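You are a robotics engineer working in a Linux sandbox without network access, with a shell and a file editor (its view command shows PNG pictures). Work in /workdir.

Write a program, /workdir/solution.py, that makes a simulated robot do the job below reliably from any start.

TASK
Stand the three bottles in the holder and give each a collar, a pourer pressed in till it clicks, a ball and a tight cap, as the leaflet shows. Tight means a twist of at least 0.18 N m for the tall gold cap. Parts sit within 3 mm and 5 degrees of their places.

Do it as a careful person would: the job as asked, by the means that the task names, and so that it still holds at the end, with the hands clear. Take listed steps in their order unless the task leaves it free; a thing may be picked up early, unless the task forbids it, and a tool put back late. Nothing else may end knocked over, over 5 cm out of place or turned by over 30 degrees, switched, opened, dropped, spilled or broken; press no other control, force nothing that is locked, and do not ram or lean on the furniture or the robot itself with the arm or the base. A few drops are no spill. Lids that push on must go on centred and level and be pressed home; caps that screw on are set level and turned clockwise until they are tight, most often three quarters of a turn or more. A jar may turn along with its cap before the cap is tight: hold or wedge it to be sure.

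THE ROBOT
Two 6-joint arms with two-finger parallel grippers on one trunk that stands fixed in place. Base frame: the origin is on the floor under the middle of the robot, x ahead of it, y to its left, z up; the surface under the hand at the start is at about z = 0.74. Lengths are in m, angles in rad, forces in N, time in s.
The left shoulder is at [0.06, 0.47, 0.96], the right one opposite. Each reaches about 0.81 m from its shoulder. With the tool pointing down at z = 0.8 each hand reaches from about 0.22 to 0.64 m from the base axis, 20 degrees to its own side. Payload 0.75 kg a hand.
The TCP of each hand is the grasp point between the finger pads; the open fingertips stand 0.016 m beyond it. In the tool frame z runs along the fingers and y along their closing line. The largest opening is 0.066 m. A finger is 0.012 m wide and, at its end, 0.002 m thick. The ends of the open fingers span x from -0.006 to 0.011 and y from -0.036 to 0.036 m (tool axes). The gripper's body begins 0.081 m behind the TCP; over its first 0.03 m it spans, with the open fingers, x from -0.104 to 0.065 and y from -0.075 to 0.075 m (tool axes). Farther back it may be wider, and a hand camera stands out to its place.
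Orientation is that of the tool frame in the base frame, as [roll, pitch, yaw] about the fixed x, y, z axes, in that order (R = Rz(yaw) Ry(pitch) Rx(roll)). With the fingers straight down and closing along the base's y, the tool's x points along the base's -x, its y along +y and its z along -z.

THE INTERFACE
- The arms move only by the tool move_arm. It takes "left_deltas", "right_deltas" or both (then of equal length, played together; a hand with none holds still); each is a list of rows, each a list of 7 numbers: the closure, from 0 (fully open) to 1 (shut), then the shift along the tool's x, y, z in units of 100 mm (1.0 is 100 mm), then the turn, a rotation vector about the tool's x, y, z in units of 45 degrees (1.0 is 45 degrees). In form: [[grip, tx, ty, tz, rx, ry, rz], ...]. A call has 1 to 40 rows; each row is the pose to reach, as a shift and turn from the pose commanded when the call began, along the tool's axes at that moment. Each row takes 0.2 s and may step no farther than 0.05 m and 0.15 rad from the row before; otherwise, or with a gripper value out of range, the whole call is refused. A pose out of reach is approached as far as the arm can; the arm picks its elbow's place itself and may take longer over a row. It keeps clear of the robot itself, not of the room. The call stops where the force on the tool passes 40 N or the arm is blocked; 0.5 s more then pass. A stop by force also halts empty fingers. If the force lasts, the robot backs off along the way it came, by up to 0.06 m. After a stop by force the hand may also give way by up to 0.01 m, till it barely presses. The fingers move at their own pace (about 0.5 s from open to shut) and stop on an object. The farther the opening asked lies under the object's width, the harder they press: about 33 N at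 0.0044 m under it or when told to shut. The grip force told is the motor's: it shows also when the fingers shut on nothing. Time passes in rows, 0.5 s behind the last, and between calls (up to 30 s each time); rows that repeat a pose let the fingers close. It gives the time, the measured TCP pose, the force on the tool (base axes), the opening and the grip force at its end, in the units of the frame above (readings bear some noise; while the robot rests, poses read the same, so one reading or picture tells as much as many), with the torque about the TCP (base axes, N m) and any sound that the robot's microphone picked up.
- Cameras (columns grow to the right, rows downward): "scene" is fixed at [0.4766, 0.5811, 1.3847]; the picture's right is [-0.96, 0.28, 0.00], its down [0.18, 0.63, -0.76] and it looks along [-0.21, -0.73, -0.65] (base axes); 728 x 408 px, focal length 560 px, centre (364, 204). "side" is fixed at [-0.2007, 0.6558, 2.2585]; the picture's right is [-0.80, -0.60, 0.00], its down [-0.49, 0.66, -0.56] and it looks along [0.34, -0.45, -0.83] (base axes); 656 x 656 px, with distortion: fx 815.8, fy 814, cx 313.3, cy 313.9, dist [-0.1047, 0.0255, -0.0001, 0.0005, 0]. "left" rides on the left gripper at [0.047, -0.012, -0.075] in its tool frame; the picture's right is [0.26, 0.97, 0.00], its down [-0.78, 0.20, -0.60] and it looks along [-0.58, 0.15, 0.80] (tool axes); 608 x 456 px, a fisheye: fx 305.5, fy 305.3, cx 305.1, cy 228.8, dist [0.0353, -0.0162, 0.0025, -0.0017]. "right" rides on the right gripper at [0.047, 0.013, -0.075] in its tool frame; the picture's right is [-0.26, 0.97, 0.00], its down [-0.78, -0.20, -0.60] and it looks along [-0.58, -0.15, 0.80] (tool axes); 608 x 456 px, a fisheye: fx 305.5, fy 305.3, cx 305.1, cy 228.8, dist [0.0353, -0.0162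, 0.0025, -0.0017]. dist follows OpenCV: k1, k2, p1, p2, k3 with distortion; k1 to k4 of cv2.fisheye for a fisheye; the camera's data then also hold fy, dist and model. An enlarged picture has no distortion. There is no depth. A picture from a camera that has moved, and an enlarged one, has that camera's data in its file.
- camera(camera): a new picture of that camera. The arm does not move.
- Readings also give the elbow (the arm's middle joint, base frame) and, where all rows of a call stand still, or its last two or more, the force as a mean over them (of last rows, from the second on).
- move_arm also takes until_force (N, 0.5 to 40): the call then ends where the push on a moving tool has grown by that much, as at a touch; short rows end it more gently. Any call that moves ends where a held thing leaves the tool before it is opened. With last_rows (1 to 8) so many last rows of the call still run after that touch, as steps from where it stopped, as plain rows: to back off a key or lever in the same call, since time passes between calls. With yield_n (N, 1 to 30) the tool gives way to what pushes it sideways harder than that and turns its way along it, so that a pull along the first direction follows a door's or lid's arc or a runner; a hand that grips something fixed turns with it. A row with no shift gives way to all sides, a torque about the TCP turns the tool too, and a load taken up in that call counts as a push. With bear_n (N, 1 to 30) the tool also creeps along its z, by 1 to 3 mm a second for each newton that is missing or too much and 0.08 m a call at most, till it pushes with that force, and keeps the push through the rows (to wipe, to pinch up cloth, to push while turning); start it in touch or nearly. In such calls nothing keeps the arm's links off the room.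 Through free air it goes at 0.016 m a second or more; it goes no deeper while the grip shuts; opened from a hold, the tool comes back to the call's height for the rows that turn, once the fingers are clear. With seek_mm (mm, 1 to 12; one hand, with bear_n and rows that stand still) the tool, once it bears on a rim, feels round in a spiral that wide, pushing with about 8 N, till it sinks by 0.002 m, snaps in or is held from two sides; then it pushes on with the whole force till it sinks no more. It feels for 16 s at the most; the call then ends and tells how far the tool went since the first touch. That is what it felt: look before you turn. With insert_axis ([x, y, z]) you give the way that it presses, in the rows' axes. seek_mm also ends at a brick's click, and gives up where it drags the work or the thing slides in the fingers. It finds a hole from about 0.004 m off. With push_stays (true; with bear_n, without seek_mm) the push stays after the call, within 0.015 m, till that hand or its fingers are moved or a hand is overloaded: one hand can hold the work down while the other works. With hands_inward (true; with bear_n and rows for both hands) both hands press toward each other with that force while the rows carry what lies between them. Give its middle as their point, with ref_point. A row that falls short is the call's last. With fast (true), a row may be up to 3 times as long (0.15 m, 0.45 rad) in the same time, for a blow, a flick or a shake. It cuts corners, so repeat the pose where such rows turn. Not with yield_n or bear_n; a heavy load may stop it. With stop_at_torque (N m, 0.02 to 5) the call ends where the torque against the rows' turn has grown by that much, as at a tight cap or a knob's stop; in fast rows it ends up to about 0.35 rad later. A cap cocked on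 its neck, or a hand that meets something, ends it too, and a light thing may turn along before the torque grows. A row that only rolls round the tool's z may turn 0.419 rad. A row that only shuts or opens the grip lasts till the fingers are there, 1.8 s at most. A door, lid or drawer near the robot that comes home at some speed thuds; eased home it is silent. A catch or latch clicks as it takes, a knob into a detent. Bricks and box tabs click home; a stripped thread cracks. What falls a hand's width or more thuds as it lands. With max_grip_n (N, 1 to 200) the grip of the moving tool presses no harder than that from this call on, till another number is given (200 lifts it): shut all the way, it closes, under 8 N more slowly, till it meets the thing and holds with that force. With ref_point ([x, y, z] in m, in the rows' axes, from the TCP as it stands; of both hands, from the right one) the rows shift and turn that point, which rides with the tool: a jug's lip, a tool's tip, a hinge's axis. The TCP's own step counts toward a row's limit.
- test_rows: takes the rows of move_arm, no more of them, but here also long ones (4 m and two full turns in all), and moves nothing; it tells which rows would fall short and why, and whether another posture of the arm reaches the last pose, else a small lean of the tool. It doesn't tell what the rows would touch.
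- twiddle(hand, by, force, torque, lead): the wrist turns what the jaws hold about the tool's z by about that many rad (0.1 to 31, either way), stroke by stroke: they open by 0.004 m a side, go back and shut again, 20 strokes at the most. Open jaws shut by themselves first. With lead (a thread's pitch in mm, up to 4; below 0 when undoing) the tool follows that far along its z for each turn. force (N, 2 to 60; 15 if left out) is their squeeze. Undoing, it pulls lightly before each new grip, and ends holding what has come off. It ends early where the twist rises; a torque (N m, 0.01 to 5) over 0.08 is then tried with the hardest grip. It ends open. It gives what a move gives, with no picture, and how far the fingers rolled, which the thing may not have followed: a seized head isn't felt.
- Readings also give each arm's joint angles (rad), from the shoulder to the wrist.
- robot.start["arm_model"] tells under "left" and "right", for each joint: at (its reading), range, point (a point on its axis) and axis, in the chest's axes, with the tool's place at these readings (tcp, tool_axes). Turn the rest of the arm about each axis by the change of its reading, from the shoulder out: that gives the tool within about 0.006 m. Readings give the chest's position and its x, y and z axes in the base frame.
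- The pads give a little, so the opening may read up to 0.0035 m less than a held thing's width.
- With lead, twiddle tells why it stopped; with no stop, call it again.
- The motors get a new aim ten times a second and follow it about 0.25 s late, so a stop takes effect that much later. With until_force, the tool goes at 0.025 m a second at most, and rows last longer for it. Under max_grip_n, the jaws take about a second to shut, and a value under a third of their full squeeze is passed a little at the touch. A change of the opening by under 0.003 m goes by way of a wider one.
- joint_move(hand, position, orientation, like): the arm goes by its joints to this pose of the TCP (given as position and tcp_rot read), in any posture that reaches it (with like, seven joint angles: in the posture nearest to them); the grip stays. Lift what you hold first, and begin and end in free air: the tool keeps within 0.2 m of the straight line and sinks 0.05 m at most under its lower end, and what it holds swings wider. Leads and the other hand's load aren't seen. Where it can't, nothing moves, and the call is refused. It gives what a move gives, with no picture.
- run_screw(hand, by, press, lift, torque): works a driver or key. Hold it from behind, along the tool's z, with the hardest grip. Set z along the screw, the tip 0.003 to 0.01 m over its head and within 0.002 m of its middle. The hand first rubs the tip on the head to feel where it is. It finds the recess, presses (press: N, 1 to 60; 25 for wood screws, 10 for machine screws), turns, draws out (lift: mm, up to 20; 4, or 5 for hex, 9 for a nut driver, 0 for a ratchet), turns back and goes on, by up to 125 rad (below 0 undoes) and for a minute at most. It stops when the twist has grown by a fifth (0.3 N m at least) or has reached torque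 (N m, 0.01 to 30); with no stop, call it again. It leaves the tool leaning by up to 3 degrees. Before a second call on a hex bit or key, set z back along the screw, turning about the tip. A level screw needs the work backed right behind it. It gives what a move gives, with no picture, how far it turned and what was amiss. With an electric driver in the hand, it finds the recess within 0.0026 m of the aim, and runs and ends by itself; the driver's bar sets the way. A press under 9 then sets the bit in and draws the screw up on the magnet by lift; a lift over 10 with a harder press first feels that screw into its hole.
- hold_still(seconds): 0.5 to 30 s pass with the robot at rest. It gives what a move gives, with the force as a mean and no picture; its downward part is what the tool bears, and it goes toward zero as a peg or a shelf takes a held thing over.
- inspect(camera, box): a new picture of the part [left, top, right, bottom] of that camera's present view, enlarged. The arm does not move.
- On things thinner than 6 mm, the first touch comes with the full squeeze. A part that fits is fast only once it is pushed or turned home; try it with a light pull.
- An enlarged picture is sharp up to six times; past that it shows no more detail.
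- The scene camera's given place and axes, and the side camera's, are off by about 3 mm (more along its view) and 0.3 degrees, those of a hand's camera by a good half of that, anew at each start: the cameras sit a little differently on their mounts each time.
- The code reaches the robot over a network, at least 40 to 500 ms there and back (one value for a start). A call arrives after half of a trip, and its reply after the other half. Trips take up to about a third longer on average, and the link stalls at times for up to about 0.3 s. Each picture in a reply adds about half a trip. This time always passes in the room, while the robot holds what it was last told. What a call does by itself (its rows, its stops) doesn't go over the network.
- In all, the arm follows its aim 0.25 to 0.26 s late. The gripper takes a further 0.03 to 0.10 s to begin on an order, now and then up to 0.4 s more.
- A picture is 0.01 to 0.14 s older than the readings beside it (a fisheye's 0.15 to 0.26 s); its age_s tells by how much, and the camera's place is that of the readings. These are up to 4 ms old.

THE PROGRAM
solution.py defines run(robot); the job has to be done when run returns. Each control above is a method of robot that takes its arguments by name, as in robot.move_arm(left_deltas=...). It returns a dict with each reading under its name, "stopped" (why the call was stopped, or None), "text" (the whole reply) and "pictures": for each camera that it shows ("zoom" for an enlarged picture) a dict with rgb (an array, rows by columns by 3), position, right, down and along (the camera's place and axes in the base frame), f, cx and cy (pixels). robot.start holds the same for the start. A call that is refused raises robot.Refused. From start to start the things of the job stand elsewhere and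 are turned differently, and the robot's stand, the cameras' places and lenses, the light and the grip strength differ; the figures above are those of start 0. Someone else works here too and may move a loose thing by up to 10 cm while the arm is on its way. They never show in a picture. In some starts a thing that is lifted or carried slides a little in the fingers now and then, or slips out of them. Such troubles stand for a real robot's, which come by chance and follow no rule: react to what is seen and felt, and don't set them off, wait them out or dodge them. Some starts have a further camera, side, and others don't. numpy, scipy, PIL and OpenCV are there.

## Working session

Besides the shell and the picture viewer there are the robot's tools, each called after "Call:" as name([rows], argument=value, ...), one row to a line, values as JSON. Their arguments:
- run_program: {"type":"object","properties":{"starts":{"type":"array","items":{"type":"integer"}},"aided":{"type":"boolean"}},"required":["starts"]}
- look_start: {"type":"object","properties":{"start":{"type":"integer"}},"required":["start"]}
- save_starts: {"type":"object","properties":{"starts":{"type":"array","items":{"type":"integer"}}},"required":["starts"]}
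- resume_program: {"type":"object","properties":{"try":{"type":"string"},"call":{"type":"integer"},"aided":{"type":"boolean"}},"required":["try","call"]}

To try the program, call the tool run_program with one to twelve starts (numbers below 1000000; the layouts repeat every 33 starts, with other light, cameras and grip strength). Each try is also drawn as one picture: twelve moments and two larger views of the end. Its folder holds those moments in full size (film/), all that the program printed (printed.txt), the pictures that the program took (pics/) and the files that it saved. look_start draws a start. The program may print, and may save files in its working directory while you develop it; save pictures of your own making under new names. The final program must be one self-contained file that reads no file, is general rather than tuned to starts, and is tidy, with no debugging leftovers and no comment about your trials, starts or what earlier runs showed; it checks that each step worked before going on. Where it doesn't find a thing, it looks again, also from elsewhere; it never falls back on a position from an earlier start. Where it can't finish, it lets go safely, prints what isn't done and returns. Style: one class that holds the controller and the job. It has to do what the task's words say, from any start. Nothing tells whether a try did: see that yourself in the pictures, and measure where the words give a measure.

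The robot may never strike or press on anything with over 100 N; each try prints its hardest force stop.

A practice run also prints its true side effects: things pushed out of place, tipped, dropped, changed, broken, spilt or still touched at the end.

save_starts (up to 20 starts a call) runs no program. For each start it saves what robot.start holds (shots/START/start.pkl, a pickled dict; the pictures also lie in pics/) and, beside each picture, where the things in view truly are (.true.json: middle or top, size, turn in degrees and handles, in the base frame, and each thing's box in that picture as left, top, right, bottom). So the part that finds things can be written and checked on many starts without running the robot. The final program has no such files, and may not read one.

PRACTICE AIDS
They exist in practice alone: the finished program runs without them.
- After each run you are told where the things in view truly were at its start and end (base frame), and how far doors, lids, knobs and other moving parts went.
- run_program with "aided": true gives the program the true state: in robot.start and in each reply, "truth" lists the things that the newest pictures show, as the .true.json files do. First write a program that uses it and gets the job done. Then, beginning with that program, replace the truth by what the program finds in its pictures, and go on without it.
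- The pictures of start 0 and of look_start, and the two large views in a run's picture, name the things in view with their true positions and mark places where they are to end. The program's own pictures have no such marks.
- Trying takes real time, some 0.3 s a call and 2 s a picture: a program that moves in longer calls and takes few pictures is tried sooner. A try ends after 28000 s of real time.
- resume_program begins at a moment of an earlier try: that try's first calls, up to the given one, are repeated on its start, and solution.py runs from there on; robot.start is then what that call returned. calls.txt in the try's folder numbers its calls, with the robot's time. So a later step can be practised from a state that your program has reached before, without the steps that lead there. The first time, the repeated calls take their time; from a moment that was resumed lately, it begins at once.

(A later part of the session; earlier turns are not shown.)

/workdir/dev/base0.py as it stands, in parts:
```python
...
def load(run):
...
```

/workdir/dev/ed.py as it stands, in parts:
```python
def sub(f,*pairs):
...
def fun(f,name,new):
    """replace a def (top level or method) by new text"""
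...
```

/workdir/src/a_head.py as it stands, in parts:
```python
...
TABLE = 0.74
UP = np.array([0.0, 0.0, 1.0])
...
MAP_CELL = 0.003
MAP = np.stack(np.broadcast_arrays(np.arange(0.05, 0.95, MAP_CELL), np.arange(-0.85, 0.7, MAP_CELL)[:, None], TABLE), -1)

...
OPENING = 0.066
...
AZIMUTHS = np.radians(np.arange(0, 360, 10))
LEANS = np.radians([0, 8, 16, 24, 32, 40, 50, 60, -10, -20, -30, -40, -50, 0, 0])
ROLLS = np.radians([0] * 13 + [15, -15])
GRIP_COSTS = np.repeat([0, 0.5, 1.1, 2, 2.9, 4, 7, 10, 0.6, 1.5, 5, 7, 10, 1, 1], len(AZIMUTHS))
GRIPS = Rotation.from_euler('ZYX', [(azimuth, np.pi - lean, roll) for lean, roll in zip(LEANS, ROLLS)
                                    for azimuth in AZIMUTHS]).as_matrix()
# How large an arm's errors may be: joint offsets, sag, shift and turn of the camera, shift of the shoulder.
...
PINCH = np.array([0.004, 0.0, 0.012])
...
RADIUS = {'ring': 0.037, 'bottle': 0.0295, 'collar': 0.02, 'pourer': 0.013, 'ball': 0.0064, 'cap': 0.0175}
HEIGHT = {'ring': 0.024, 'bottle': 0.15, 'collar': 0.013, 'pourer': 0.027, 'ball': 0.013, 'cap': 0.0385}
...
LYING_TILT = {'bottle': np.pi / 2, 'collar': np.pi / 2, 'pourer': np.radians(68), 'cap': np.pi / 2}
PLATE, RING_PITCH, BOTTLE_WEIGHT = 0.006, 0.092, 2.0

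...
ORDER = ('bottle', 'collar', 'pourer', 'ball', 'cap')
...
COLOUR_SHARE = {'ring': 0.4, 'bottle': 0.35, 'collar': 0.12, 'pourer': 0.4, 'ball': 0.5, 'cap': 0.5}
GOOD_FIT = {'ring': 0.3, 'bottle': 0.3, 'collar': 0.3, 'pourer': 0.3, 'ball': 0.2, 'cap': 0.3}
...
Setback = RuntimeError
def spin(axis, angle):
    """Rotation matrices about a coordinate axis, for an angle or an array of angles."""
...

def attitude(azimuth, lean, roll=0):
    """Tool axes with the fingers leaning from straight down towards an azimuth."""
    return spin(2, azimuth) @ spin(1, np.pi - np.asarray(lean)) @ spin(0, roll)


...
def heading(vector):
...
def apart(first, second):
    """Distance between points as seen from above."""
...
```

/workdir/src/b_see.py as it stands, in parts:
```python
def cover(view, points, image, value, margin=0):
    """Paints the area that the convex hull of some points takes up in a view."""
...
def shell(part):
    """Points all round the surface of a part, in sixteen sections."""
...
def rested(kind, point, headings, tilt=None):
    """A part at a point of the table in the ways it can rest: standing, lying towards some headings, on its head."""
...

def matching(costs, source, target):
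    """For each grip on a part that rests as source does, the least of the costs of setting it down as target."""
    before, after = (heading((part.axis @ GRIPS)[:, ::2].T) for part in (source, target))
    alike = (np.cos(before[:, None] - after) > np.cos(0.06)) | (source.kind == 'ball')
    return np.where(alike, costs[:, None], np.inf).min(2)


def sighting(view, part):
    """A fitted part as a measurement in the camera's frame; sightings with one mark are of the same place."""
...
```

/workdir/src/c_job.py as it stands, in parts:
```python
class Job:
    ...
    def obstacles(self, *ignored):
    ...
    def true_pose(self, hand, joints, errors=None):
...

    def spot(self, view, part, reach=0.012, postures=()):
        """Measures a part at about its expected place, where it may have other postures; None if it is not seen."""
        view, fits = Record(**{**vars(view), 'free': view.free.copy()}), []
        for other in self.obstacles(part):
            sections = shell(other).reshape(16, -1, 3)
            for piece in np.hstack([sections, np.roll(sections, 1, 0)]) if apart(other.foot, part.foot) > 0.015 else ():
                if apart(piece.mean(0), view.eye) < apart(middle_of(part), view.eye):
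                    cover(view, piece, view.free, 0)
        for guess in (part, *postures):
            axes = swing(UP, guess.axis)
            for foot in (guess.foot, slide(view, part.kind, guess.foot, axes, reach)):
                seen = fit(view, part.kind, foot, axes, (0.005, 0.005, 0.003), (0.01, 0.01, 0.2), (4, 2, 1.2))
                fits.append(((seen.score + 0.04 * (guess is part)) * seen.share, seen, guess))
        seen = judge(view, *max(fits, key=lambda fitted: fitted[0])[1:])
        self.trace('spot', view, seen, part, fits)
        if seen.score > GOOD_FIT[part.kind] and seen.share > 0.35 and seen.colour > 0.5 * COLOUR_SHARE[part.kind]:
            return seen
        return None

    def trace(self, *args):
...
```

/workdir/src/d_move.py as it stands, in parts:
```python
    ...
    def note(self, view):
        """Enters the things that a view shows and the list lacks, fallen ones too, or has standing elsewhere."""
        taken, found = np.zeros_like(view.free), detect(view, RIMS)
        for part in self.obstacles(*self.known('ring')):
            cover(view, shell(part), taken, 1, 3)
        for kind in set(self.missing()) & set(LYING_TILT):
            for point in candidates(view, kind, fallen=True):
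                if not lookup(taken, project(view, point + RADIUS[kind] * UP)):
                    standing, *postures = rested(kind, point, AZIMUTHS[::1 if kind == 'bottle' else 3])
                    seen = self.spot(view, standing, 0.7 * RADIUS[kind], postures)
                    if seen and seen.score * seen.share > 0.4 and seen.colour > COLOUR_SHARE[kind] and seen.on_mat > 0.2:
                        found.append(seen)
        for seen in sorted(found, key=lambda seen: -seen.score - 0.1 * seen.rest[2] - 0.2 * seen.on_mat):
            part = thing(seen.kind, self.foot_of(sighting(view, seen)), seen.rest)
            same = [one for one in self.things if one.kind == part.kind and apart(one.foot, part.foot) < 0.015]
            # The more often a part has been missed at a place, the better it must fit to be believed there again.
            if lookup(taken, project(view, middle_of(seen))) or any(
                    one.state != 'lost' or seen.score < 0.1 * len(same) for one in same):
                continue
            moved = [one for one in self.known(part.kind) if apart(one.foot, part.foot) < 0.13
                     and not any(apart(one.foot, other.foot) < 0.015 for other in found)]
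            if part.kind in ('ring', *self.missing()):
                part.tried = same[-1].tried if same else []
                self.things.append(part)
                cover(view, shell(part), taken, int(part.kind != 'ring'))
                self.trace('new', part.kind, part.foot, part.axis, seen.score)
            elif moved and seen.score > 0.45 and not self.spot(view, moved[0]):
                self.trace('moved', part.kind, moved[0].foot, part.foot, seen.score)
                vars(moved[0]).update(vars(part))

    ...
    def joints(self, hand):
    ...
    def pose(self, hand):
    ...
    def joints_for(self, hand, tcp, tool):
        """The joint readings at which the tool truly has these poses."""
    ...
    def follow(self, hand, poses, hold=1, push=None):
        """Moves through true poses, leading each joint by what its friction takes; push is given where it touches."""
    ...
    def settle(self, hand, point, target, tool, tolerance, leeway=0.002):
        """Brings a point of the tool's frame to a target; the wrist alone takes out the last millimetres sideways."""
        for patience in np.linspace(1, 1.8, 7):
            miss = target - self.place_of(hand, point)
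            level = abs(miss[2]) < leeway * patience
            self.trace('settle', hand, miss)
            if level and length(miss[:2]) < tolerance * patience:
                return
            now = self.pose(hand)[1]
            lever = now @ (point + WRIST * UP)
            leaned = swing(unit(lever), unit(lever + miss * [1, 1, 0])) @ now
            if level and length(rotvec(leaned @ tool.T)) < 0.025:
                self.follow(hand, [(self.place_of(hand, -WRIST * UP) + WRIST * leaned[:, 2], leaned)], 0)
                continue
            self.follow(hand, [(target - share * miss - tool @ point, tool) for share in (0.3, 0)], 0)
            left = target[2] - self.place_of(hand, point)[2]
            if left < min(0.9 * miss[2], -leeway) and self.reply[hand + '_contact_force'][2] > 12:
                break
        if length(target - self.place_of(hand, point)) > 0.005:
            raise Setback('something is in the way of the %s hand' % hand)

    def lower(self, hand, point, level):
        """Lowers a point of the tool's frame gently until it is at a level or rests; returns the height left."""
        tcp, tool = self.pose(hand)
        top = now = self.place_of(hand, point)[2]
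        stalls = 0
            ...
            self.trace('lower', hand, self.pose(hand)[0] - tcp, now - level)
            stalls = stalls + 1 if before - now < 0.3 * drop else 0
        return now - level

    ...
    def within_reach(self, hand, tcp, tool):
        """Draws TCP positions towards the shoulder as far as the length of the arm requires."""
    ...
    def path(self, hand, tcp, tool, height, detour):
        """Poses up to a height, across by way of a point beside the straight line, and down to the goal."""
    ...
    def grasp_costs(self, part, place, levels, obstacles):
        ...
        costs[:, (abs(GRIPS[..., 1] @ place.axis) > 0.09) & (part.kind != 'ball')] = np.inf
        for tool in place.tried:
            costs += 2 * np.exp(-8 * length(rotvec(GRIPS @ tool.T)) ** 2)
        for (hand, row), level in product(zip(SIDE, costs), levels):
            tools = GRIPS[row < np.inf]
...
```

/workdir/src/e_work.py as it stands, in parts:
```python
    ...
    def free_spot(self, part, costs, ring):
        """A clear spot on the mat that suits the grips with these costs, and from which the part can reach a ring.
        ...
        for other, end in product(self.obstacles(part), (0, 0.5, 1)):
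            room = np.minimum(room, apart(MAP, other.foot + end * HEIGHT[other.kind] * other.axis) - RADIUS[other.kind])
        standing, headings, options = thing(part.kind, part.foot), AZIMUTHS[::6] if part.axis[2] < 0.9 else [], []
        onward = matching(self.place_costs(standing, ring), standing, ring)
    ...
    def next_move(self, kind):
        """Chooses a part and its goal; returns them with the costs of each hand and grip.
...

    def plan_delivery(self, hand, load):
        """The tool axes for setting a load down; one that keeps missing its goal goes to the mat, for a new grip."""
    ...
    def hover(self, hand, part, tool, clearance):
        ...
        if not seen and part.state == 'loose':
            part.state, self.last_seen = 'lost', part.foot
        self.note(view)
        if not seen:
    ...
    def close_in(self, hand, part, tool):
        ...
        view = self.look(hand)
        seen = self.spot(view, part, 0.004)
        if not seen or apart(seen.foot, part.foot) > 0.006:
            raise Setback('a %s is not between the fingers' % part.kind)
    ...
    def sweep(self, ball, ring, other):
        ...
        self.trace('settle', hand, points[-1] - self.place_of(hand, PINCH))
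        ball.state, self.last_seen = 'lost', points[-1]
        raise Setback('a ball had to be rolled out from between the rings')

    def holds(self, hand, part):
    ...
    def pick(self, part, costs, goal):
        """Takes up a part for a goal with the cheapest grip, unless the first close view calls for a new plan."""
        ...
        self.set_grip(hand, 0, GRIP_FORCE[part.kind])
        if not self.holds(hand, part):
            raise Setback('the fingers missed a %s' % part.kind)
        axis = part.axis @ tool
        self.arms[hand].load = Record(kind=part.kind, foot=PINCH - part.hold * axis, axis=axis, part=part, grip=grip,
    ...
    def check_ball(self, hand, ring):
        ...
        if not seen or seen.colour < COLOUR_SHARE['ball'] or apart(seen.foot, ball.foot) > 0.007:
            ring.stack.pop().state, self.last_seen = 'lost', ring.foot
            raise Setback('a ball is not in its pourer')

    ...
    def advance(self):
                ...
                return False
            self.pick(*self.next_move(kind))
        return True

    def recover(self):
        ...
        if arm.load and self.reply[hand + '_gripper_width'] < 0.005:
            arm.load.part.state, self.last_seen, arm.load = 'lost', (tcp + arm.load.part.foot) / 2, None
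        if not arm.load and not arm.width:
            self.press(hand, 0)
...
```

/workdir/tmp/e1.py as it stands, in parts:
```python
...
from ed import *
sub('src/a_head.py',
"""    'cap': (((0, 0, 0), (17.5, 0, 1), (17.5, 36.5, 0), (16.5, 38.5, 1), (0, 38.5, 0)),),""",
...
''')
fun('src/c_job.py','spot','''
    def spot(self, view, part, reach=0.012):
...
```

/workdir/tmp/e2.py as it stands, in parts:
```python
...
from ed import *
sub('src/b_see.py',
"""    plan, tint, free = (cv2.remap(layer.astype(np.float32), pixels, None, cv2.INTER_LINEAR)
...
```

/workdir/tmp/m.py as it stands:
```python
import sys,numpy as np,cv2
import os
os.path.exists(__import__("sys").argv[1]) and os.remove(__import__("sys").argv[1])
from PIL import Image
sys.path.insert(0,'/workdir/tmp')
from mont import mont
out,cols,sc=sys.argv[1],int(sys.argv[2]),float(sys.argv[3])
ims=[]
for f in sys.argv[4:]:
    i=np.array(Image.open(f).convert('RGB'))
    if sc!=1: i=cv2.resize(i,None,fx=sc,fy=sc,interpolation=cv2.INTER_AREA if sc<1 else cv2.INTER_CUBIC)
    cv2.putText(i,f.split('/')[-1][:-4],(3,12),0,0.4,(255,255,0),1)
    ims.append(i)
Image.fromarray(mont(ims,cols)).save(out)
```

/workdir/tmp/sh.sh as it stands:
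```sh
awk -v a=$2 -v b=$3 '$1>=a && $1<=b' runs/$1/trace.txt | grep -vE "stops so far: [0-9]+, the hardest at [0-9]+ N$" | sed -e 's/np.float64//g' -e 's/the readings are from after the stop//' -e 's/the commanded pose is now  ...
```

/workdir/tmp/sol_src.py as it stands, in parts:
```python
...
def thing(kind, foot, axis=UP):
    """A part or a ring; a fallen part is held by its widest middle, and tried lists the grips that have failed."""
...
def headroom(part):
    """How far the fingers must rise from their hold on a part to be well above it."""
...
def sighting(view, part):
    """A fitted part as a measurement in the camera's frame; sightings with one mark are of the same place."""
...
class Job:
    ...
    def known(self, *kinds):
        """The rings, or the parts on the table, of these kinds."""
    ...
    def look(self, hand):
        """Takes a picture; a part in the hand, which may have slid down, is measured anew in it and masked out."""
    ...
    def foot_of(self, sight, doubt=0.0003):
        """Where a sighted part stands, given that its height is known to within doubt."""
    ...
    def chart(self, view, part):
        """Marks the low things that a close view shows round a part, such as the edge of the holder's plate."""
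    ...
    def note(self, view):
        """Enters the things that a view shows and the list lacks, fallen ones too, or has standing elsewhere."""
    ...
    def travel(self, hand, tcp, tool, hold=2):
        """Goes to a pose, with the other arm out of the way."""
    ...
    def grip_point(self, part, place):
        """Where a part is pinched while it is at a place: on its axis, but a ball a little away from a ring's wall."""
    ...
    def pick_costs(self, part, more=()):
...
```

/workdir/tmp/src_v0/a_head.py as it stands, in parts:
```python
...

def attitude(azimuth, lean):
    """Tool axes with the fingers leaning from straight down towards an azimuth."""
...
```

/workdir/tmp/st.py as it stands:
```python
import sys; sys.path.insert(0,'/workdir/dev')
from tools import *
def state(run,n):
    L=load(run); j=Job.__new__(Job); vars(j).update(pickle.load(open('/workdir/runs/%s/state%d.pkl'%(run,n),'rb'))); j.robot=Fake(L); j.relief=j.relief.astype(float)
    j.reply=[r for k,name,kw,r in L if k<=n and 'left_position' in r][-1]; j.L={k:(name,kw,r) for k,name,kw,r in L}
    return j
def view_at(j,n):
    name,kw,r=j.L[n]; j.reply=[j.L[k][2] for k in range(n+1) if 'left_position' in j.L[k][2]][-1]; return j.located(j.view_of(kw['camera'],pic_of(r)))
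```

View /workdir/tmp/m1.png

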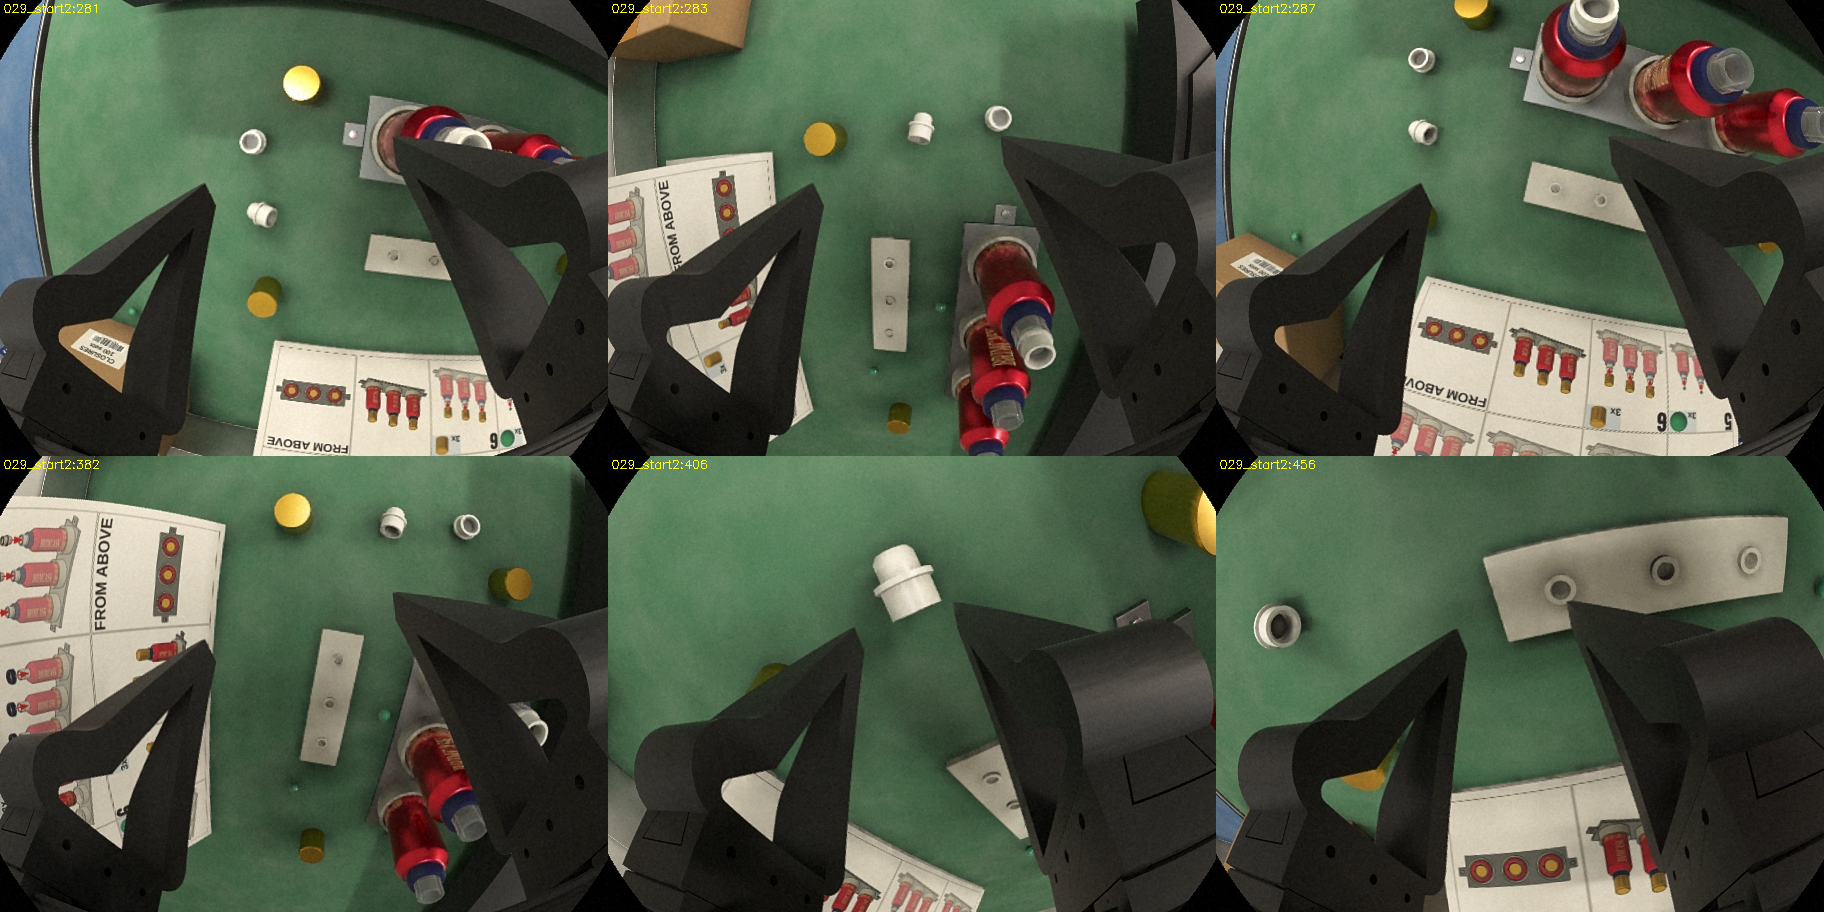

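```bash
cd /workdir; export OMP_NUM_THREADS=1; ls runs/029_start2 | grep state | sort -V | tr '\n' ' ' | cut -c1-600; cat > tmp/a.py <<'E'
from st import *
j=state('029_start2',279)
def tr(what,*a):
    if what=='spot':
        f=a[1]
        if f.score*f.share>.38: print('  ',f.kind,f.foot,f.rest,'sc %.2f sh %.2f col %.2f mat %.2f'%(f.score,f.share,f.colour,f.on_mat))
    else: print(what,*a)
j.trace=tr
T=list(j.things)
for n in [k for k,v in j.L.items() if v[0]=='camera' and 280<k<366]:
    print(n); j.things=list(T); j.note(view_at(j,n))
E
cd tmp; timeout 550 python a.py | tr '\n' '|' | sed -e 's/|\([0-9][0-9][0-9]\)|/\n\1 /g' -e 's/  */ /g' -e 's/pourer//g' | cut -c1-260
```

```text
state2.pkl state19.pkl state28.pkl state40.pkl state47.pkl state57.pkl state60.pkl state68.pkl state76.pkl state80.pkl state83.pkl state93.pkl state107.pkl state116.pkl state129.pkl state140.pkl state154.pkl state164.pkl state178.pkl state187.pkl state198.pkl state208.pkl state218.pkl state220.pkl state228.pkl state242.pkl state249.pkl state260.pkl state269.pkl state279.pkl state295.pkl state298.pkl state301.pkl state304.pkl state306.pkl state307.pkl state314.pkl state318.pkl state326.pkl state329.pkl state333.pkl state336.pkl state338.pkl state339.pkl state346.pkl state347.pkl state358.pkl st
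281|  [ 0.402 -0.442 0.75 ] [0.137 0.917 0.375] sc 0.54 sh 1.00 col 1.00 mat 1.00
283  [ 0.403 -0.443 0.749] [0.145 0.916 0.375] sc 0.55 sh 1.00 col 0.99 mat 1.00
285  [ 0.402 -0.442 0.749] [0.151 0.915 0.375] sc 0.48 sh 1.00 col 0.93 mat 1.00
287  [ 0.402 -0.443 0.748] [0.151 0.915 0.375] sc 0.51 sh 1.00 col 0.93 mat 1.00
289 291|  [ 0.403 -0.444 0.746] [0.169 0.912 0.375] sc 0.53 sh 1.00 col 0.96 mat 1.00
293  [ 0.403 -0.443 0.748] [0.133 0.918 0.375] sc 0.53 sh 1.00 col 0.98 mat 1.00
295  [ 0.403 -0.443 0.749] [0.148 0.915 0.375] sc 0.50 sh 1.00 col 0.90 mat 1.00|  [ 0.443 -0.176 0.745] [-0.927 0.023 0.375] sc 0.42 sh 1.00 col 0.99 mat 0.28|new  [ 0.443 -0.177 0.748] [-0.927 0.023 0.375] 0.42061871241853493
297  [ 0.446 -0.178 0.751] [0.005 0.927 0.375] sc 0.51 sh 1.00 col 0.98 mat 0.24|new  [ 0.444 -0.177 0.748] [0.005 0.927 0.375] 0.5104089179629281
300  [ 0.448 -0.176 0.746] [0.005 0.927 0.375] sc 0.50 sh 1.00 col 0.97 mat 0.31|new  [ 0.449 -0.176 0.747] [0.005 0.927 0.375] 0.49844257568512385
303 306|  [ 0.403 -0.444 0.748] [0.14 0.917 0.375] sc 0.54 sh 0.88 col 0.86 mat 1.00|  [ 0.445 -0.28 0.747] [-0.005 -0.927 0.375] sc 0.40 sh 1.00 col 1.00 mat 0.50|  [0.785 0.114 0.74 ] [-0.508 0.776 0.375] sc 0.48 sh 1.00 col 0.84 mat 0.31|new  [0.777 0.106 0
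310 312
314  [ 0.567 -0.065 0.741] [ 0.921 -0.104 0.375] sc 0.53 sh 1.00 col 0.82 mat 0.41|new  [ 0.565 -0.059 0.748] [ 0.921 -0.104 0.375] 0.5303627948022749
317 320|  [ 0.403 -0.443 0.749] [0.159 0.913 0.375] sc 0.54 sh 1.00 col 0.85 mat 1.00
322  [ 0.357 -0.23 0.747] [-0.927 -0.011 0.375] sc 0.38 sh 1.00 col 0.99 mat 0.23|  [ 0.584 -0.24 0.747] [ 0.919 -0.121 0.375] sc 0.51 sh 0.97 col 1.00 mat 0.02
324  [ 0.35 -0.068 0.747] [-0.719 -0.586 0.375] sc 0.39 sh 1.00 col 0.79 mat 0.29
326  [ 0.404 -0.443 0.749] [0.127 0.918 0.375] sc 0.53 sh 1.00 col 0.84 mat 1.00|  [ 0.641 -0.418 0.746] [-0.538 -0.755 0.375] sc 0.52 sh 0.88 col 0.90 mat 0.45|new  [ 0.64 -0.416 0.747] [-0.538 -0.755 0.375] 0.5200591622107295
328 331|  [ 0.401 -0.443 0.749] [0.149 0.915 0.375] sc 0.52 sh 1.00 col 0.99 mat 1.00|  [ 0.585 -0.332 0.752] [ 0.927 -0.001 0.375] sc 0.48 sh 0.83 col 1.00 mat 0.00
333  [ 0.443 -0.174 0.748] [-0.927 0.029 0.375] sc 0.43 sh 1.00 col 0.99 mat 0.47|  [ 0.442 -0.302 0.75 ] [-0.927 0.024 0.375] sc 0.41 sh 1.00 col 0.96 mat 0.45|new  [ 0.443 -0.174 0.748] [-0.927 0.029 0.375] 0.4325147835187059
335 338|  [ 0.402 -0.442 0.748] [0.164 0.913 0.375] sc 0.54 sh 1.00 col 0.90 mat 1.00|  [ 0.435 -0.28 0.746] [-0.021 -0.927 0.375] sc 0.41 sh 1.00 col 1.00 mat 0.28|  [0.786 0.111 0.742] [-0.474 0.797 0.375] sc 0.47 sh 1.00 col 0.84 mat 0.30|new  [0.78 0.106 0
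342 344
346  [0.611 0.028 0.745] [-0.483 -0.791 0.375] sc 0.53 sh 0.80 col 0.70 mat 0.43|  [ 0.361 -0.07 0.748] [-0.927 0.02 0.375] sc 0.39 sh 1.00 col 0.86 mat 0.54|new  [0.61 0.029 0.747] [-0.483 -0.791 0.375] 0.5323645937883199
349 351|  [ 0.672 -0.227 0.741] [-0.534 -0.758 0.375] sc 0.49 sh 1.00 col 0.71 mat 0.00
353 355
358  [0.617 0.012 0.75 ] [-0.592 0.714 0.375] sc 0.53 sh 0.85 col 0.80 mat 0.41|  [0.977 0.125 0.757] [-0.396 0.838 0.375] sc 0.41 sh 1.00 col 1.00 mat 0.00|new  [0.618 0.014 0.747] [-0.592 0.714 0.375] 0.530338068204218
361 364|  [ 0.299 -0.069 0.747] [-0.927 0.016 0.375] sc 0.60 sh 0.79 col 0.81 mat 0.72|  [0.522 0.544 0.743] [0.927 0.022 0.375] sc 0.41 sh 0.95 col 0.54 mat 0.00|new  [ 0.299 -0.069 0.747] [-0.927 0.016 0.375] 0.6048286095822077|
```

```bash
cd /workdir; export OMP_NUM_THREADS=1; cat > tmp/a.py <<'E'
from st import *
j=state('029_start2',279); print([t.foot for t in j.known('ball')])
E
(cd tmp; python a.py); grep -E "PICK|SETBACK| new |spot bottle" runs/029_start9/trace.txt | sed -e 's/np.float64//g' -e 's/  */ /g' | awk '$1>40 && $1<90' | grep -v "col 0.[0-2]" | cut -c1-170 | head -24
```

```text
[array([ 0.374, -0.224,  0.74 ]), array([ 0.461, -0.105,  0.74 ]), array([ 0.408, -0.417,  0.74 ])]
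60 131/225 PICK right bottle [0.245 0.072 0.74 ] [0. 0. 1.] lean 0.14 az 90 cost 1.5 ring [ 0.36 -0.142 0.746] [0. 0. 1.]
63 147/251 spot bottle [0.245 0.072 0.74 ] d [1.4 0.5 1.2] score 0.61 share 1.00 col 0.48 [0. 0. 1.] [0.65 0.14 0.13]
65 149/257 spot bottle [0.246 0.072 0.741] d [0. 0.6 0.9] score 0.61 share 0.99 col 0.44
80 170/291 PICK left bottle [0.509 0.092 0.74 ] [0. 0. 1.] lean 0.28 az 300 cost 2.7 ring [ 0.36 -0.049 0.746] [0. 0. 1.]
83 182/307 spot bottle [0.509 0.092 0.74 ] d [1.5 1.1 0.8] score 0.59 share 0.94 col 0.48 [0. 0. 1.] [0.59 0.09 0.06]
85 184/312 spot bottle [0.509 0.093 0.74 ] d [0.4 0.2 1.1] score 0.52 share 0.95 col 0.43
```

```bash
cd /workdir; export OMP_NUM_THREADS=1; grep -E "PICK|SETBACK| new |spot bottle" runs/029_start9/trace.txt | sed -e 's/np.float64//g' -e 's/  */ /g' | awk '$1>90 && $1<125' | grep -v "col 0.[0-2]" | cut -c1-170 | head -24
```

```text
98 201/335 SETBACK dropped
103 209/349 spot bottle [0.405 0.187 0.74 ] d [ 54. -62.3 29.7] score 0.65 share 1.00 col 0.73 [-0.662 0.749 0. ] [0.16 0.1 0.07 0.08]
103 209/351 new bottle [0.459 0.125 0.769] [-0.662 0.749 0. ] 0.6498040144554612
103 209/357 PICK left bottle [0.459 0.125 0.769] [-0.662 0.749 0. ] lean 0.0 az 310 cost 22.5 bottle [0.391 0.177 0.769] [0.5 0.866 0. ]
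105 223/367 spot bottle [0.459 0.125 0.769] d [ 0.5 -0.8 -0.1] score 0.65 share 0.73 col 0.81 [-0.66 0.751 0. ] [0.5 0.05 0.2 ]
107 226/372 spot bottle [0.459 0.124 0.77 ] d [-0.4 -0.2 -0.1] score 0.63 share 0.69 col 0.88
120 244/406 PICK left bottle [0.391 0.177 0.769] [0.5 0.866 0. ] lean 0.87 az 240 cost 16.0 bottle [0.512 0.158 0.74 ] [0. 0. 1.]
122 252/418 spot bottle [0.391 0.177 0.769] d [ 90.3 151.3 -3.7] score 0.31 share 0.64 col 0.88 [-0.491 -0.871 0. ] [0.14 0.09 0.2 ]
122 252/418 SETBACK a bottle has moved
123 255/427 PICK left bottle [0.482 0.331 0.767] [-0.491 -0.871 0. ] lean -0.7 az 240 cost 15.9 bottle [0.428 0.242 0.74 ] [0. 0. 1.]
```

```bash
cd /workdir; export OMP_NUM_THREADS=1; grep -E "PICK|SETBACK| new |spot bottle" runs/029_start9/trace.txt | sed -e 's/np.float64//g' -e 's/  */ /g' | awk '$1>123 && $1<135' | cut -c1-170 | head -8; python tmp/m.py tmp/m1.png 3 1 runs/029_start9/v122.jpg runs/029_start9/v125.jpg runs/029_start9/v128.jpg
```

```text
125 265/439 spot bottle [0.482 0.331 0.767] d [ -91. -151.9 2.9] score 0.64 share 1.00 col 0.77 [0.501 0.865 0. ] [0.21 0.06 0.64]
125 265/439 SETBACK a bottle has moved
126 267/447 PICK left bottle [0.391 0.179 0.767] [0.501 0.865 0. ] lean 0.7 az 240 cost 16.1 bottle [ 0.26 -0.136 0.74 ] [0. 0. 1.]
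128 276/457 spot bottle [0.391 0.179 0.767] d [ 86.1 151.4 3.5] score 0.38 share 0.65 col 0.91 [-0.481 -0.877 0. ] [0.16 0.13 0.25]
128 276/457 SETBACK a bottle has moved
129 279/467 PICK left bottle [0.476 0.329 0.768] [-0.481 -0.877 0. ] lean -0.7 az 240 cost 15.9 bottle [0.428 0.158 0.74 ] [0. 0. 1.]
131 289/480 spot bottle [0.476 0.329 0.768] d [ -85.2 -149.7 1.2] score 0.65 share 1.00 col 0.78 [0.5 0.866 0. ] [0.28 0.09 0.65]
131 289/481 SETBACK a bottle has moved
```

View /workdir/tmp/m1.png

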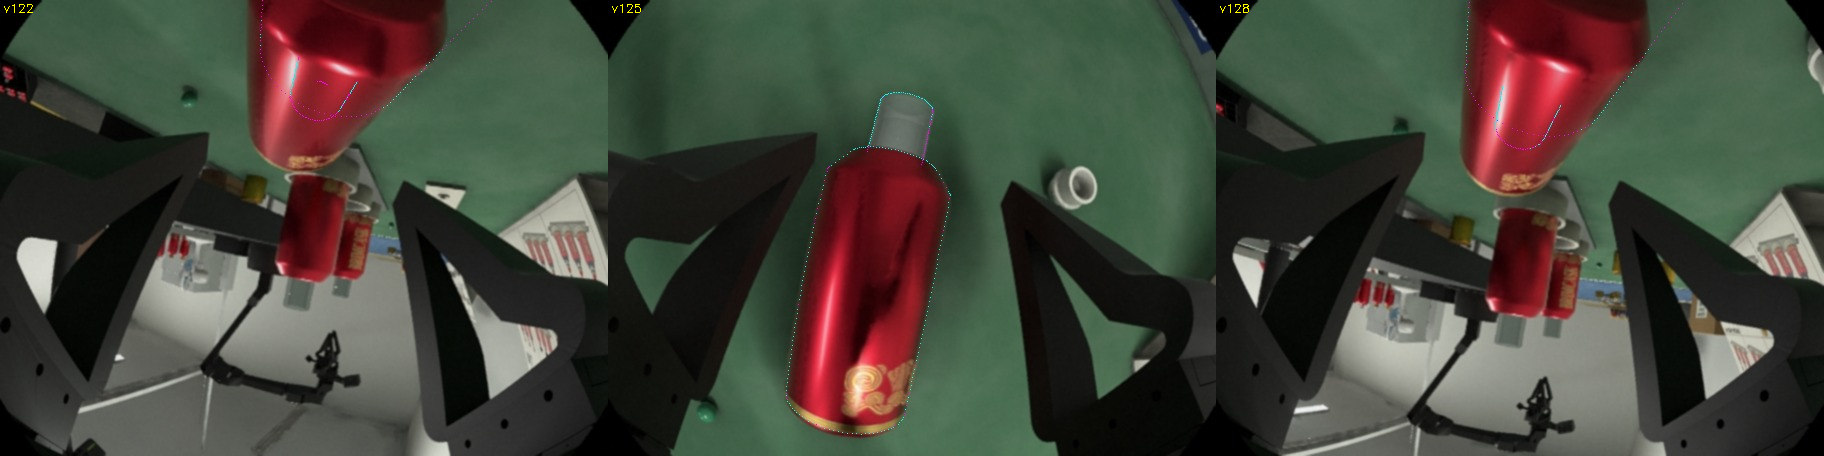

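```bash
cd /workdir; export OMP_NUM_THREADS=1; cp -r src bak/src_030; cat > tmp/e.py <<'E'
import sys; sys.path.insert(0,'/workdir/dev')
from ed import *
sub('src/a_head.py','''LEANS = np.radians([0, 8, 16, 24, 32, 40, 50, 60, -10, -20, -30, -40, -50, 0, 0])
ROLLS = np.radians([0] * 13 + [15, -15])
GRIP_COSTS = np.repeat([0, 0.5, 1.1, 2, 2.9, 4, 7, 10, 0.6, 1.5, 5, 7, 10, 1, 1], len(AZIMUTHS))
GRIPS = Rotation.from_euler('ZYX', [(azimuth, np.pi - lean, roll) for lean, roll in zip(LEANS, ROLLS)
''','''LEANS = np.radians([0, 8, 16, 24, 32, 40, 50, 60, -10, -20, -30, -40, -50] + [0, 0, 24, 40, -20] * 2)
ROLLS = np.radians([0] * 13 + [15] + [28] * 4 + [-15] + [-28] * 4)
GRIP_COSTS = np.repeat([0, 0.5, 1.1, 2, 2.9, 4, 7, 10, 0.6, 1.5, 5, 7, 10] + [1, 4, 5, 7, 5] * 2, len(AZIMUTHS))
GRIPS = Rotation.from_euler('ZXY', [(azimuth, roll, np.pi - lean) for lean, roll in zip(LEANS, ROLLS)
''',
'''def attitude(azimuth, lean, roll=0):''','''def attitude(azimuth, lean):''',
''' @ spin(1, np.pi - np.asarray(lean)) @ spin(0, roll)''',''' @ spin(1, np.pi - np.asarray(lean))''',
'''MAP = np.stack(np.broadcast_arrays(np.arange(0.05, 0.95, MAP_CELL), np.arange(-0.85, 0.7, MAP_CELL)[:, None], TABLE), -1)''',
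'''MAP = np.dstack(np.meshgrid(np.arange(0.05, 0.95, MAP_CELL), np.arange(-0.85, 0.7, MAP_CELL), TABLE))''')
fun('src/b_see.py','matching','''
def matching(costs, source, target):
    """For each grip on a part that rests as source does, the least of the costs of setting it down as target."""
    before, after = (heading((part.axis @ GRIPS)[:, ::2].T) for part in (source, target))
    usable = np.isfinite(costs).any(0)
    alike = (np.cos(before[:, None] - after[usable]) > np.cos(0.06)) | (source.kind == 'ball')
    return np.where(alike, costs[:, None, usable], np.inf).min(2, initial=np.inf)
''')
sub('src/c_job.py','''def spot(self, view, part, reach=0.012, postures=()):''','''def spot(self, view, part, reach=0.012, postures=(), tint=0.5):''',
'''        if seen.score > GOOD_FIT[part.kind] and seen.share > 0.35 and seen.colour > 0.5 * COLOUR_SHARE[part.kind]:
            return seen
        return None
''','''        shown = seen.share > (0.35 if part.axis[2] > 0.9 else 0.12) and seen.colour >= tint * COLOUR_SHARE[part.kind]
        return seen if shown and seen.score > GOOD_FIT[part.kind] else None
''')
sub('src/d_move.py','''self.obstacles(*self.known('ring')):
            cover(view, shell(part), taken, 1, 3)''','''self.obstacles(*self.known('ring', 'ball')):
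            cover(view, shell(part), taken, 1, 3)''',
'''                    if seen and seen.score * seen.share > 0.4 and seen.colour > COLOUR_SHARE[kind] and seen.on_mat > 0.2:
''','''                    if (seen and seen.score * seen.share > 0.4 and seen.colour > COLOUR_SHARE[kind]
                            and seen.on_mat > (0.55 if kind == 'pourer' else 0.2)):
''',
'''            now = self.pose(hand)[1]
            lever''','''            tcp, now = self.pose(hand)
            lever''',
'''            self.follow(hand, [(target - share * miss - tool @ point, tool) for share in (0.3, 0)], 0)
''','''            goal = self.joints_for(hand, self.within_reach(hand, target - tool @ point, tool), tool)
            self.follow(hand, [self.true_pose(hand, goal + share * (self.joints(hand) - goal)) for share in (0.3, 0)], 0)
''',
'''            tcp, now = self.pose(hand)
            lever''','''            now = self.pose(hand)[1]
            lever''',
'''if before - now < 0.3 * drop else 0''','''if before - now < min(0.3 * drop, 0.002) else 0''',
'''        for tool in place.tried:
''','''        height = part.hold * place.axis[2] + place.foot[2] - shell(place)[:, 2].min()
        costs[:, abs(GRIPS[:, 2, 1]) * (part.width / 2 + 0.006) > height - 0.0045] = np.inf
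        for tool in place.tried:
''')
E
python tmp/e.py; grep -n "attitude(" src/*.py | grep -E "attitude\([^()]*,[^()]*,[^()]*\)"; cat > tmp/a.py <<'E'
from st import *
print(MAP.shape)
for k in ORDER:
    for p in rested(k,np.array([0,0,TABLE]),[0.])+rested(k,np.array([0,0,TABLE]),[0.],np.pi/2)[1:2]: print(k,p.axis.round(1),round(p.hold*p.axis[2]+p.foot[2]-shell(p)[:,2].min(),4),end=' | ')
    print()
j=state('029_start9',120)
def tr(what,*a):
    if what=='spot':
        f=a[1]; print('  ',f.kind,f.foot,f.rest,'sc %.2f sh %.2f col %.2f mat %.2f'%(f.score,f.share,f.colour,f.on_mat))
j.trace=tr
for n in (122,128): j.spot(view_at(j,n),j.known('bottle')[0])
E
cd tmp; python a.py
```

```text
(517, 300, 3)
bottle [0. 0. 1.] 0.132 | bottle [1. 0. 0.] 0.0295 | bottle [1. 0. 0.] 0.0295 | 
collar [0. 0. 1.] 0.0085 | collar [1. 0. 0.] 0.02 | collar [-0. -0. -1.] 0.0065 | collar [1. 0. 0.] 0.02 | 
pourer [0. 0. 1.] 0.024 | pourer [0.9 0.  0.4] 0.0126 | pourer [-0. -0. -1.] 0.0135 | pourer [1. 0. 0.] 0.013 | 
ball [0. 0. 1.] 0.0084 | 
cap [0. 0. 1.] 0.022 | cap [1. 0. 0.] 0.0175 | cap [-0. -0. -1.] 0.0192 | cap [1. 0. 0.] 0.0175 | 
   bottle [0.39  0.175 0.771] [0.499 0.867 0.   ] sc 0.67 sh 0.19 col 0.91 mat 0.70
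   bottle [0.39  0.175 0.77 ] [0.501 0.865 0.   ] sc 0.72 sh 0.21 col 0.90 mat 0.74
```

```bash
cd /workdir; export OMP_NUM_THREADS=1; cat > tmp/e.py <<'E'
import sys; sys.path.insert(0,'/workdir/dev')
from ed import *
f='src/e_work.py'
fun(f,'hover','''
    def lose(self, part, near=None):
        """Strikes a part off the list, so that it is looked for anew."""
        part.state, self.last_seen = 'lost', part.foot if near is None else near

    def over_plate(self, point):
        first, middle, last = (ring.foot for ring in self.known('ring')[:3])
        return all(abs((point - middle) @ spin(2, heading(last - first)))[:2] < np.array(PLATE_SIZE) / 2 + 0.003)

    def hover(self, hand, part, tool, clearance):
        """Opens the fingers just above a part and finds it anew from there."""
        self.arms[hand].width = min(part.width + clearance, OPENING)
        part.tried.append(tool)
        self.travel(hand, self.grip_point(part, part) + headroom(part) * UP - tool @ PINCH, tool)
        view, points = self.look(hand), shell(part)
        below = np.r_[points.mean(0)[:2], points[:, 2].min()]
        postures = rested(part.kind, below, heading(part.axis) + np.array([0, np.pi])) if part.kind != 'bottle' else []
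        seen = self.spot(view, part, 0.012, [other for other in postures if other.axis @ part.axis < 0.99])
        if not seen and part.state == 'loose':
            self.lose(part)
        self.note(view)
        if not seen:
            raise Setback('a %s is not where it was' % part.kind)
        if part.kind == 'ball':
            seen.level = TABLE + PLATE / 2
            seen.level = TABLE + PLATE * (seen.on_mat < 0.4 or self.over_plate(self.foot_of(sighting(view, seen))))
        found = thing(part.kind, self.foot_of(sighting(view, seen), 0.001), seen.rest)
        if part.state == 'loose' and (apart(found.foot, part.foot) > 0.01 or found.axis @ part.axis < 0.99):
            vars(part).update(vars(found), tried=part.tried)
            raise Setback('a %s has moved' % part.kind)
        part.foot, part.axis = found.foot, found.axis
        self.chart(view, part)
        for ring in self.known('ring'):
            beside = not ring.stack and apart(ring.foot, part.foot) < 0.06 and self.spot(view, ring, 0.006)
            if beside:
                ring.foot = np.r_[(part.foot + beside.foot - seen.foot)[:2], ring.foot[2]]
''')
sub('src/a_head.py','''PLATE, RING_PITCH, BOTTLE_WEIGHT = 0.006, 0.092, 2.0''','''PLATE, PLATE_SIZE, RING_PITCH, BOTTLE_WEIGHT = 0.006, (0.268, 0.087), 0.092, 2.0''')
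sub(f,'''        seen = self.spot(view, part, 0.004)
        if not seen or apart(seen.foot, part.foot) > 0.006:''','''        seen = self.spot(view, part, 0.004, tint=0)
        if not seen or apart(seen.foot, part.foot) > 0.006:''',
'''        ball.state, self.last_seen = 'lost', points[-1]
''','''        self.lose(ball, points[-1])
''',
'''            part.state, self.last_seen = 'lost', part.foot
            raise Setback('no grip''','''            self.lose(part)
            raise Setback('no grip''',
'''        if not self.holds(hand, part):
            raise''','''        if not self.holds(hand, part):
            self.lose(part)
            raise''',
'''            ring.stack.pop().state, self.last_seen = 'lost', ring.foot
''','''            self.lose(ring.stack.pop())
''',
'''            arm.load.part.state, self.last_seen, arm.load = 'lost', (tcp + arm.load.part.foot) / 2, None
''','''            self.lose(arm.load.part, (tcp + arm.load.part.foot) / 2)
            arm.load = None
''',
'''            self.pick(*self.next_move(kind))
''','''            part, costs, goal = self.next_move(kind)
            self.pick(*(np.isinf(costs.min()) and self.clearing_move(part) or (part, costs, goal)))
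''',
'''            room = np.minimum(room, apart(MAP, other.foot + end * HEIGHT[other.kind] * other.axis) - RADIUS[other.kind])
''','''            berth = RADIUS[other.kind] + 0.5 * HEIGHT[part.kind] * (other.axis[2] < 0.9)
            room = np.minimum(room, apart(MAP, other.foot + end * HEIGHT[other.kind] * other.axis) - berth)
''',
'''    def plan_delivery(''','''    def clearing_move(self, part):
        """The move that takes a neighbour away from a part that cannot be gripped; a bare bottle may leave its ring."""
        rings, point = self.known('ring'), self.grip_point(part, part)
        movable = self.known(*ORDER) + [ring.stack[0] for ring in rings if len(ring.stack) == 1]
        for other in sorted(movable, key=lambda other: apart(other.foot, point) - 0.6 * HEIGHT[other.kind]):
            if other is not part and apart(other.foot, point) < 0.6 * HEIGHT[other.kind] + 0.05:
                ring = min(rings, key=lambda ring: apart(ring.foot, other.foot))
                costs, spot = self.free_spot(other, self.pick_costs(other), ring)
                if np.isfinite(costs.min()) and apart(spot.foot, other.foot) > 0.05:
                    if other.state == 'fitted':
                        ring.stack.pop().state = 'loose'
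                    return other, costs, spot
        return None

    def plan_delivery(''')
E
python tmp/e.py; cat tmp/pl.py | head -60
```

```text
import sys; sys.path.insert(0,'/workdir/dev')
from tools import *
L=load('011_start0'); R=pickle.load(open('/workdir/tmp/rings.pkl','rb'))
for i in (map(int,sys.argv[1:]) if sys.argv[1:] else range(23)):
    j=Job(Fake(L)); T=things(i); rest=[c for (n,c),t in T.items() if n=='ball rest' and t['yaw']==-90]
    if i in(3,10,16): mid={3:np.array([.415,-.202,.746]),10:np.array([.459,-.2,.746]),16:R[16][0]}[i]
    else: mid=np.array([rest[0][0]-.124,rest[0][1]+.032,.746])
    j.things=[thing('ring',mid+[0,d,0]) for d in(-.092,0,.092)]+[thing(NAMES[n],np.array([*c[:2],t['foot_top_z'][0]])) for (n,c),t in T.items() if n in NAMES]
    j.relief[(abs(MAP[...,0]-mid[0])<.05)&(abs(MAP[...,1]-mid[1])<.15)]=.006
    j.relief[(abs(MAP[...,0]-mid[0]-.124)<.025)&(abs(MAP[...,1]-mid[1]+.032)<.085)]=.012
    out=[]; done=set(); rng=np.random.default_rng(i); t0=time.time()
    for step in range(30):
        rings=j.known('ring'); k=min(len(r.stack) for r in rings)
        if k==5: break
        if not j.known(ORDER[k]):
            for r in rings:
                if len(r.stack)==k: r.stack.append(thing(ORDER[k],r.foot))
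            continue
        if os.environ.get('F') and k not in done and k!=3:
            done.add(k); p=j.known(ORDER[k])[0]
            while 1:
                q=rested(p.kind,np.r_[p.foot[:2]+rng.normal(0,.05,2),TABLE],[rng.uniform(0,6.3)])[-1 if rng.random()<.3 else 1]
                if min(apart(shell(q),o.foot).min()-RADIUS[o.kind] for o in j.obstacles(p))>0 and shell(q)[:,0].min()>.19: break
            vars(p).update(vars(q)); out.append('\n  FALL %s %s'%(p.kind,p.axis.round(1)))
        part,costs,goal=j.next_move(ORDER[k]); s,l=np.unravel_index(costs.argmin(),costs.shape); l//=36; j.hand=list(SIDE)[s]
        if costs.min()>(20 if os.environ.get('F') else 5) or goal.kind!='ring': out.append('%s%s(%.2f,%.2f)%s l%d %.1f'%(part.kind[:3],j.hand[0].upper(),*part.foot[:2],'' if goal is None or goal.kind=='ring' else '>(%.2f,%.2f)%s'%(*goal.foot[:2],'U' if goal.axis[2]>.9 else 'L'),round(np.degrees(LEANS[l])),costs.min()))
        if np.isinf(costs.min()): part.state='lost'; continue
        if goal.kind=='ring': part.foot=goal.foot+SEAT[part.kind]*UP; part.state='fitted'; goal.stack.append(part)
        else: vars(part).update(vars(thing(part.kind,goal.foot,goal.axis)))
    print(i,'%.0fs'%(time.time()-t0),' | '.join(out),[(h[0],round(np.degrees(l)),float(round(a-b,1))) for h,l,a,b in map(j.stroke_range,rings) if l or a-b<5],flush=True)
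```

```bash
cd /workdir; export OMP_NUM_THREADS=1; python - <<'E'
import sys; sys.path.insert(0,'/workdir/dev')
from ed import *
sub('tmp/pl.py','''part,costs,goal=j.next_move(ORDER[k]); s,l''','''part,costs,goal=j.next_move(ORDER[k])
        if np.isinf(costs.min()): out.append('CLEAR'); part,costs,goal=j.clearing_move(part) or (part,costs,goal)
        s,l''','for step in range(30)','for step in range(40)')
E
cat > tmp/a.py <<'E'
from st import *
for n in (62,201):
    j=state('029_start15',n); t=time.time()
    p,c,g=j.next_move('bottle'); s,k=np.unravel_index(c.argmin(),c.shape); print(p.foot,c.min(),s,np.degrees([LEANS[k//36],ROLLS[k//36]]),g.foot,g.axis,time.time()-t)
    p,c,g=j.clearing_move(p); print(p.kind,p.foot,c.min(),g.foot)
E
cd tmp; python a.py; (F=1 timeout 500 python pl.py 0 1 2 3 4 5 6 7 > p1.txt &  F=1 timeout 500 python pl.py 8 9 10 11 12 13 14 15 > p2.txt; wait); cat p1.txt p2.txt | grep -E "CLEAR|inf|^[0-9]" | cut -c1-260
```

```text
[0.511 0.135 0.769] inf 0 [0. 0.] [ 0.26  -0.388  0.74 ] [0. 0. 1.] 9.293831825256348
bottle [0.574 0.138 0.74 ] 3.413769783409221 [0.26  0.074 0.74 ]
[0.457 0.087 0.769] 32.060981483274126 0 [-20.  28.] [0.264 0.051 0.769] [0.5   0.866 0.   ] 11.266676425933838
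bottle [ 0.412 -0.007  0.746] 2.2895400981057135 [ 0.344 -0.304  0.74 ]
0 118s 
1 112s 
2 115s 
3 106s 
8 96s 
9 105s 
10 122s 
11 109s 
```

```bash
cd /workdir; export OMP_NUM_THREADS=1; grep -n "known('ring'" src/*.py; grep -n "holder_found" src/*.py
```

```text
src/d_move.py:21:        for part in self.obstacles(*self.known('ring', 'ball')):
src/d_move.py:256:        for ring in self.known('ring') if part.kind == 'ball' else ():
src/e_work.py:3:        return [thing('bottle', ring.foot) for ring in self.known('ring')]
src/e_work.py:35:        rings = [ring for ring in self.known('ring') if len(ring.stack) == ORDER.index(kind)]
src/e_work.py:56:        rings, point = self.known('ring'), self.grip_point(part, part)
src/e_work.py:75:            ring = min(self.known('ring'), key=lambda ring: apart(ring.foot, load.goal.foot))
src/e_work.py:118:        for first, middle, last in permutations(self.known('ring'), 3):
src/e_work.py:154:        first, middle, last = (ring.foot for ring in self.known('ring')[:3])
src/e_work.py:180:        for ring in self.known('ring'):
src/e_work.py:379:        rings = self.known('ring')
src/e_work.py:392:            self.last_seen = self.known('ring')[1].foot
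src/e_work.py:393:        rings, self.heard = self.known('ring'), ''
src/e_work.py:116:    def holder_found(self):
src/e_work.py:380:        if not self.holder_found():
src/e_work.py:390:            if not self.search(self.holder_found, np.array([0.4, 0, TABLE])):
```

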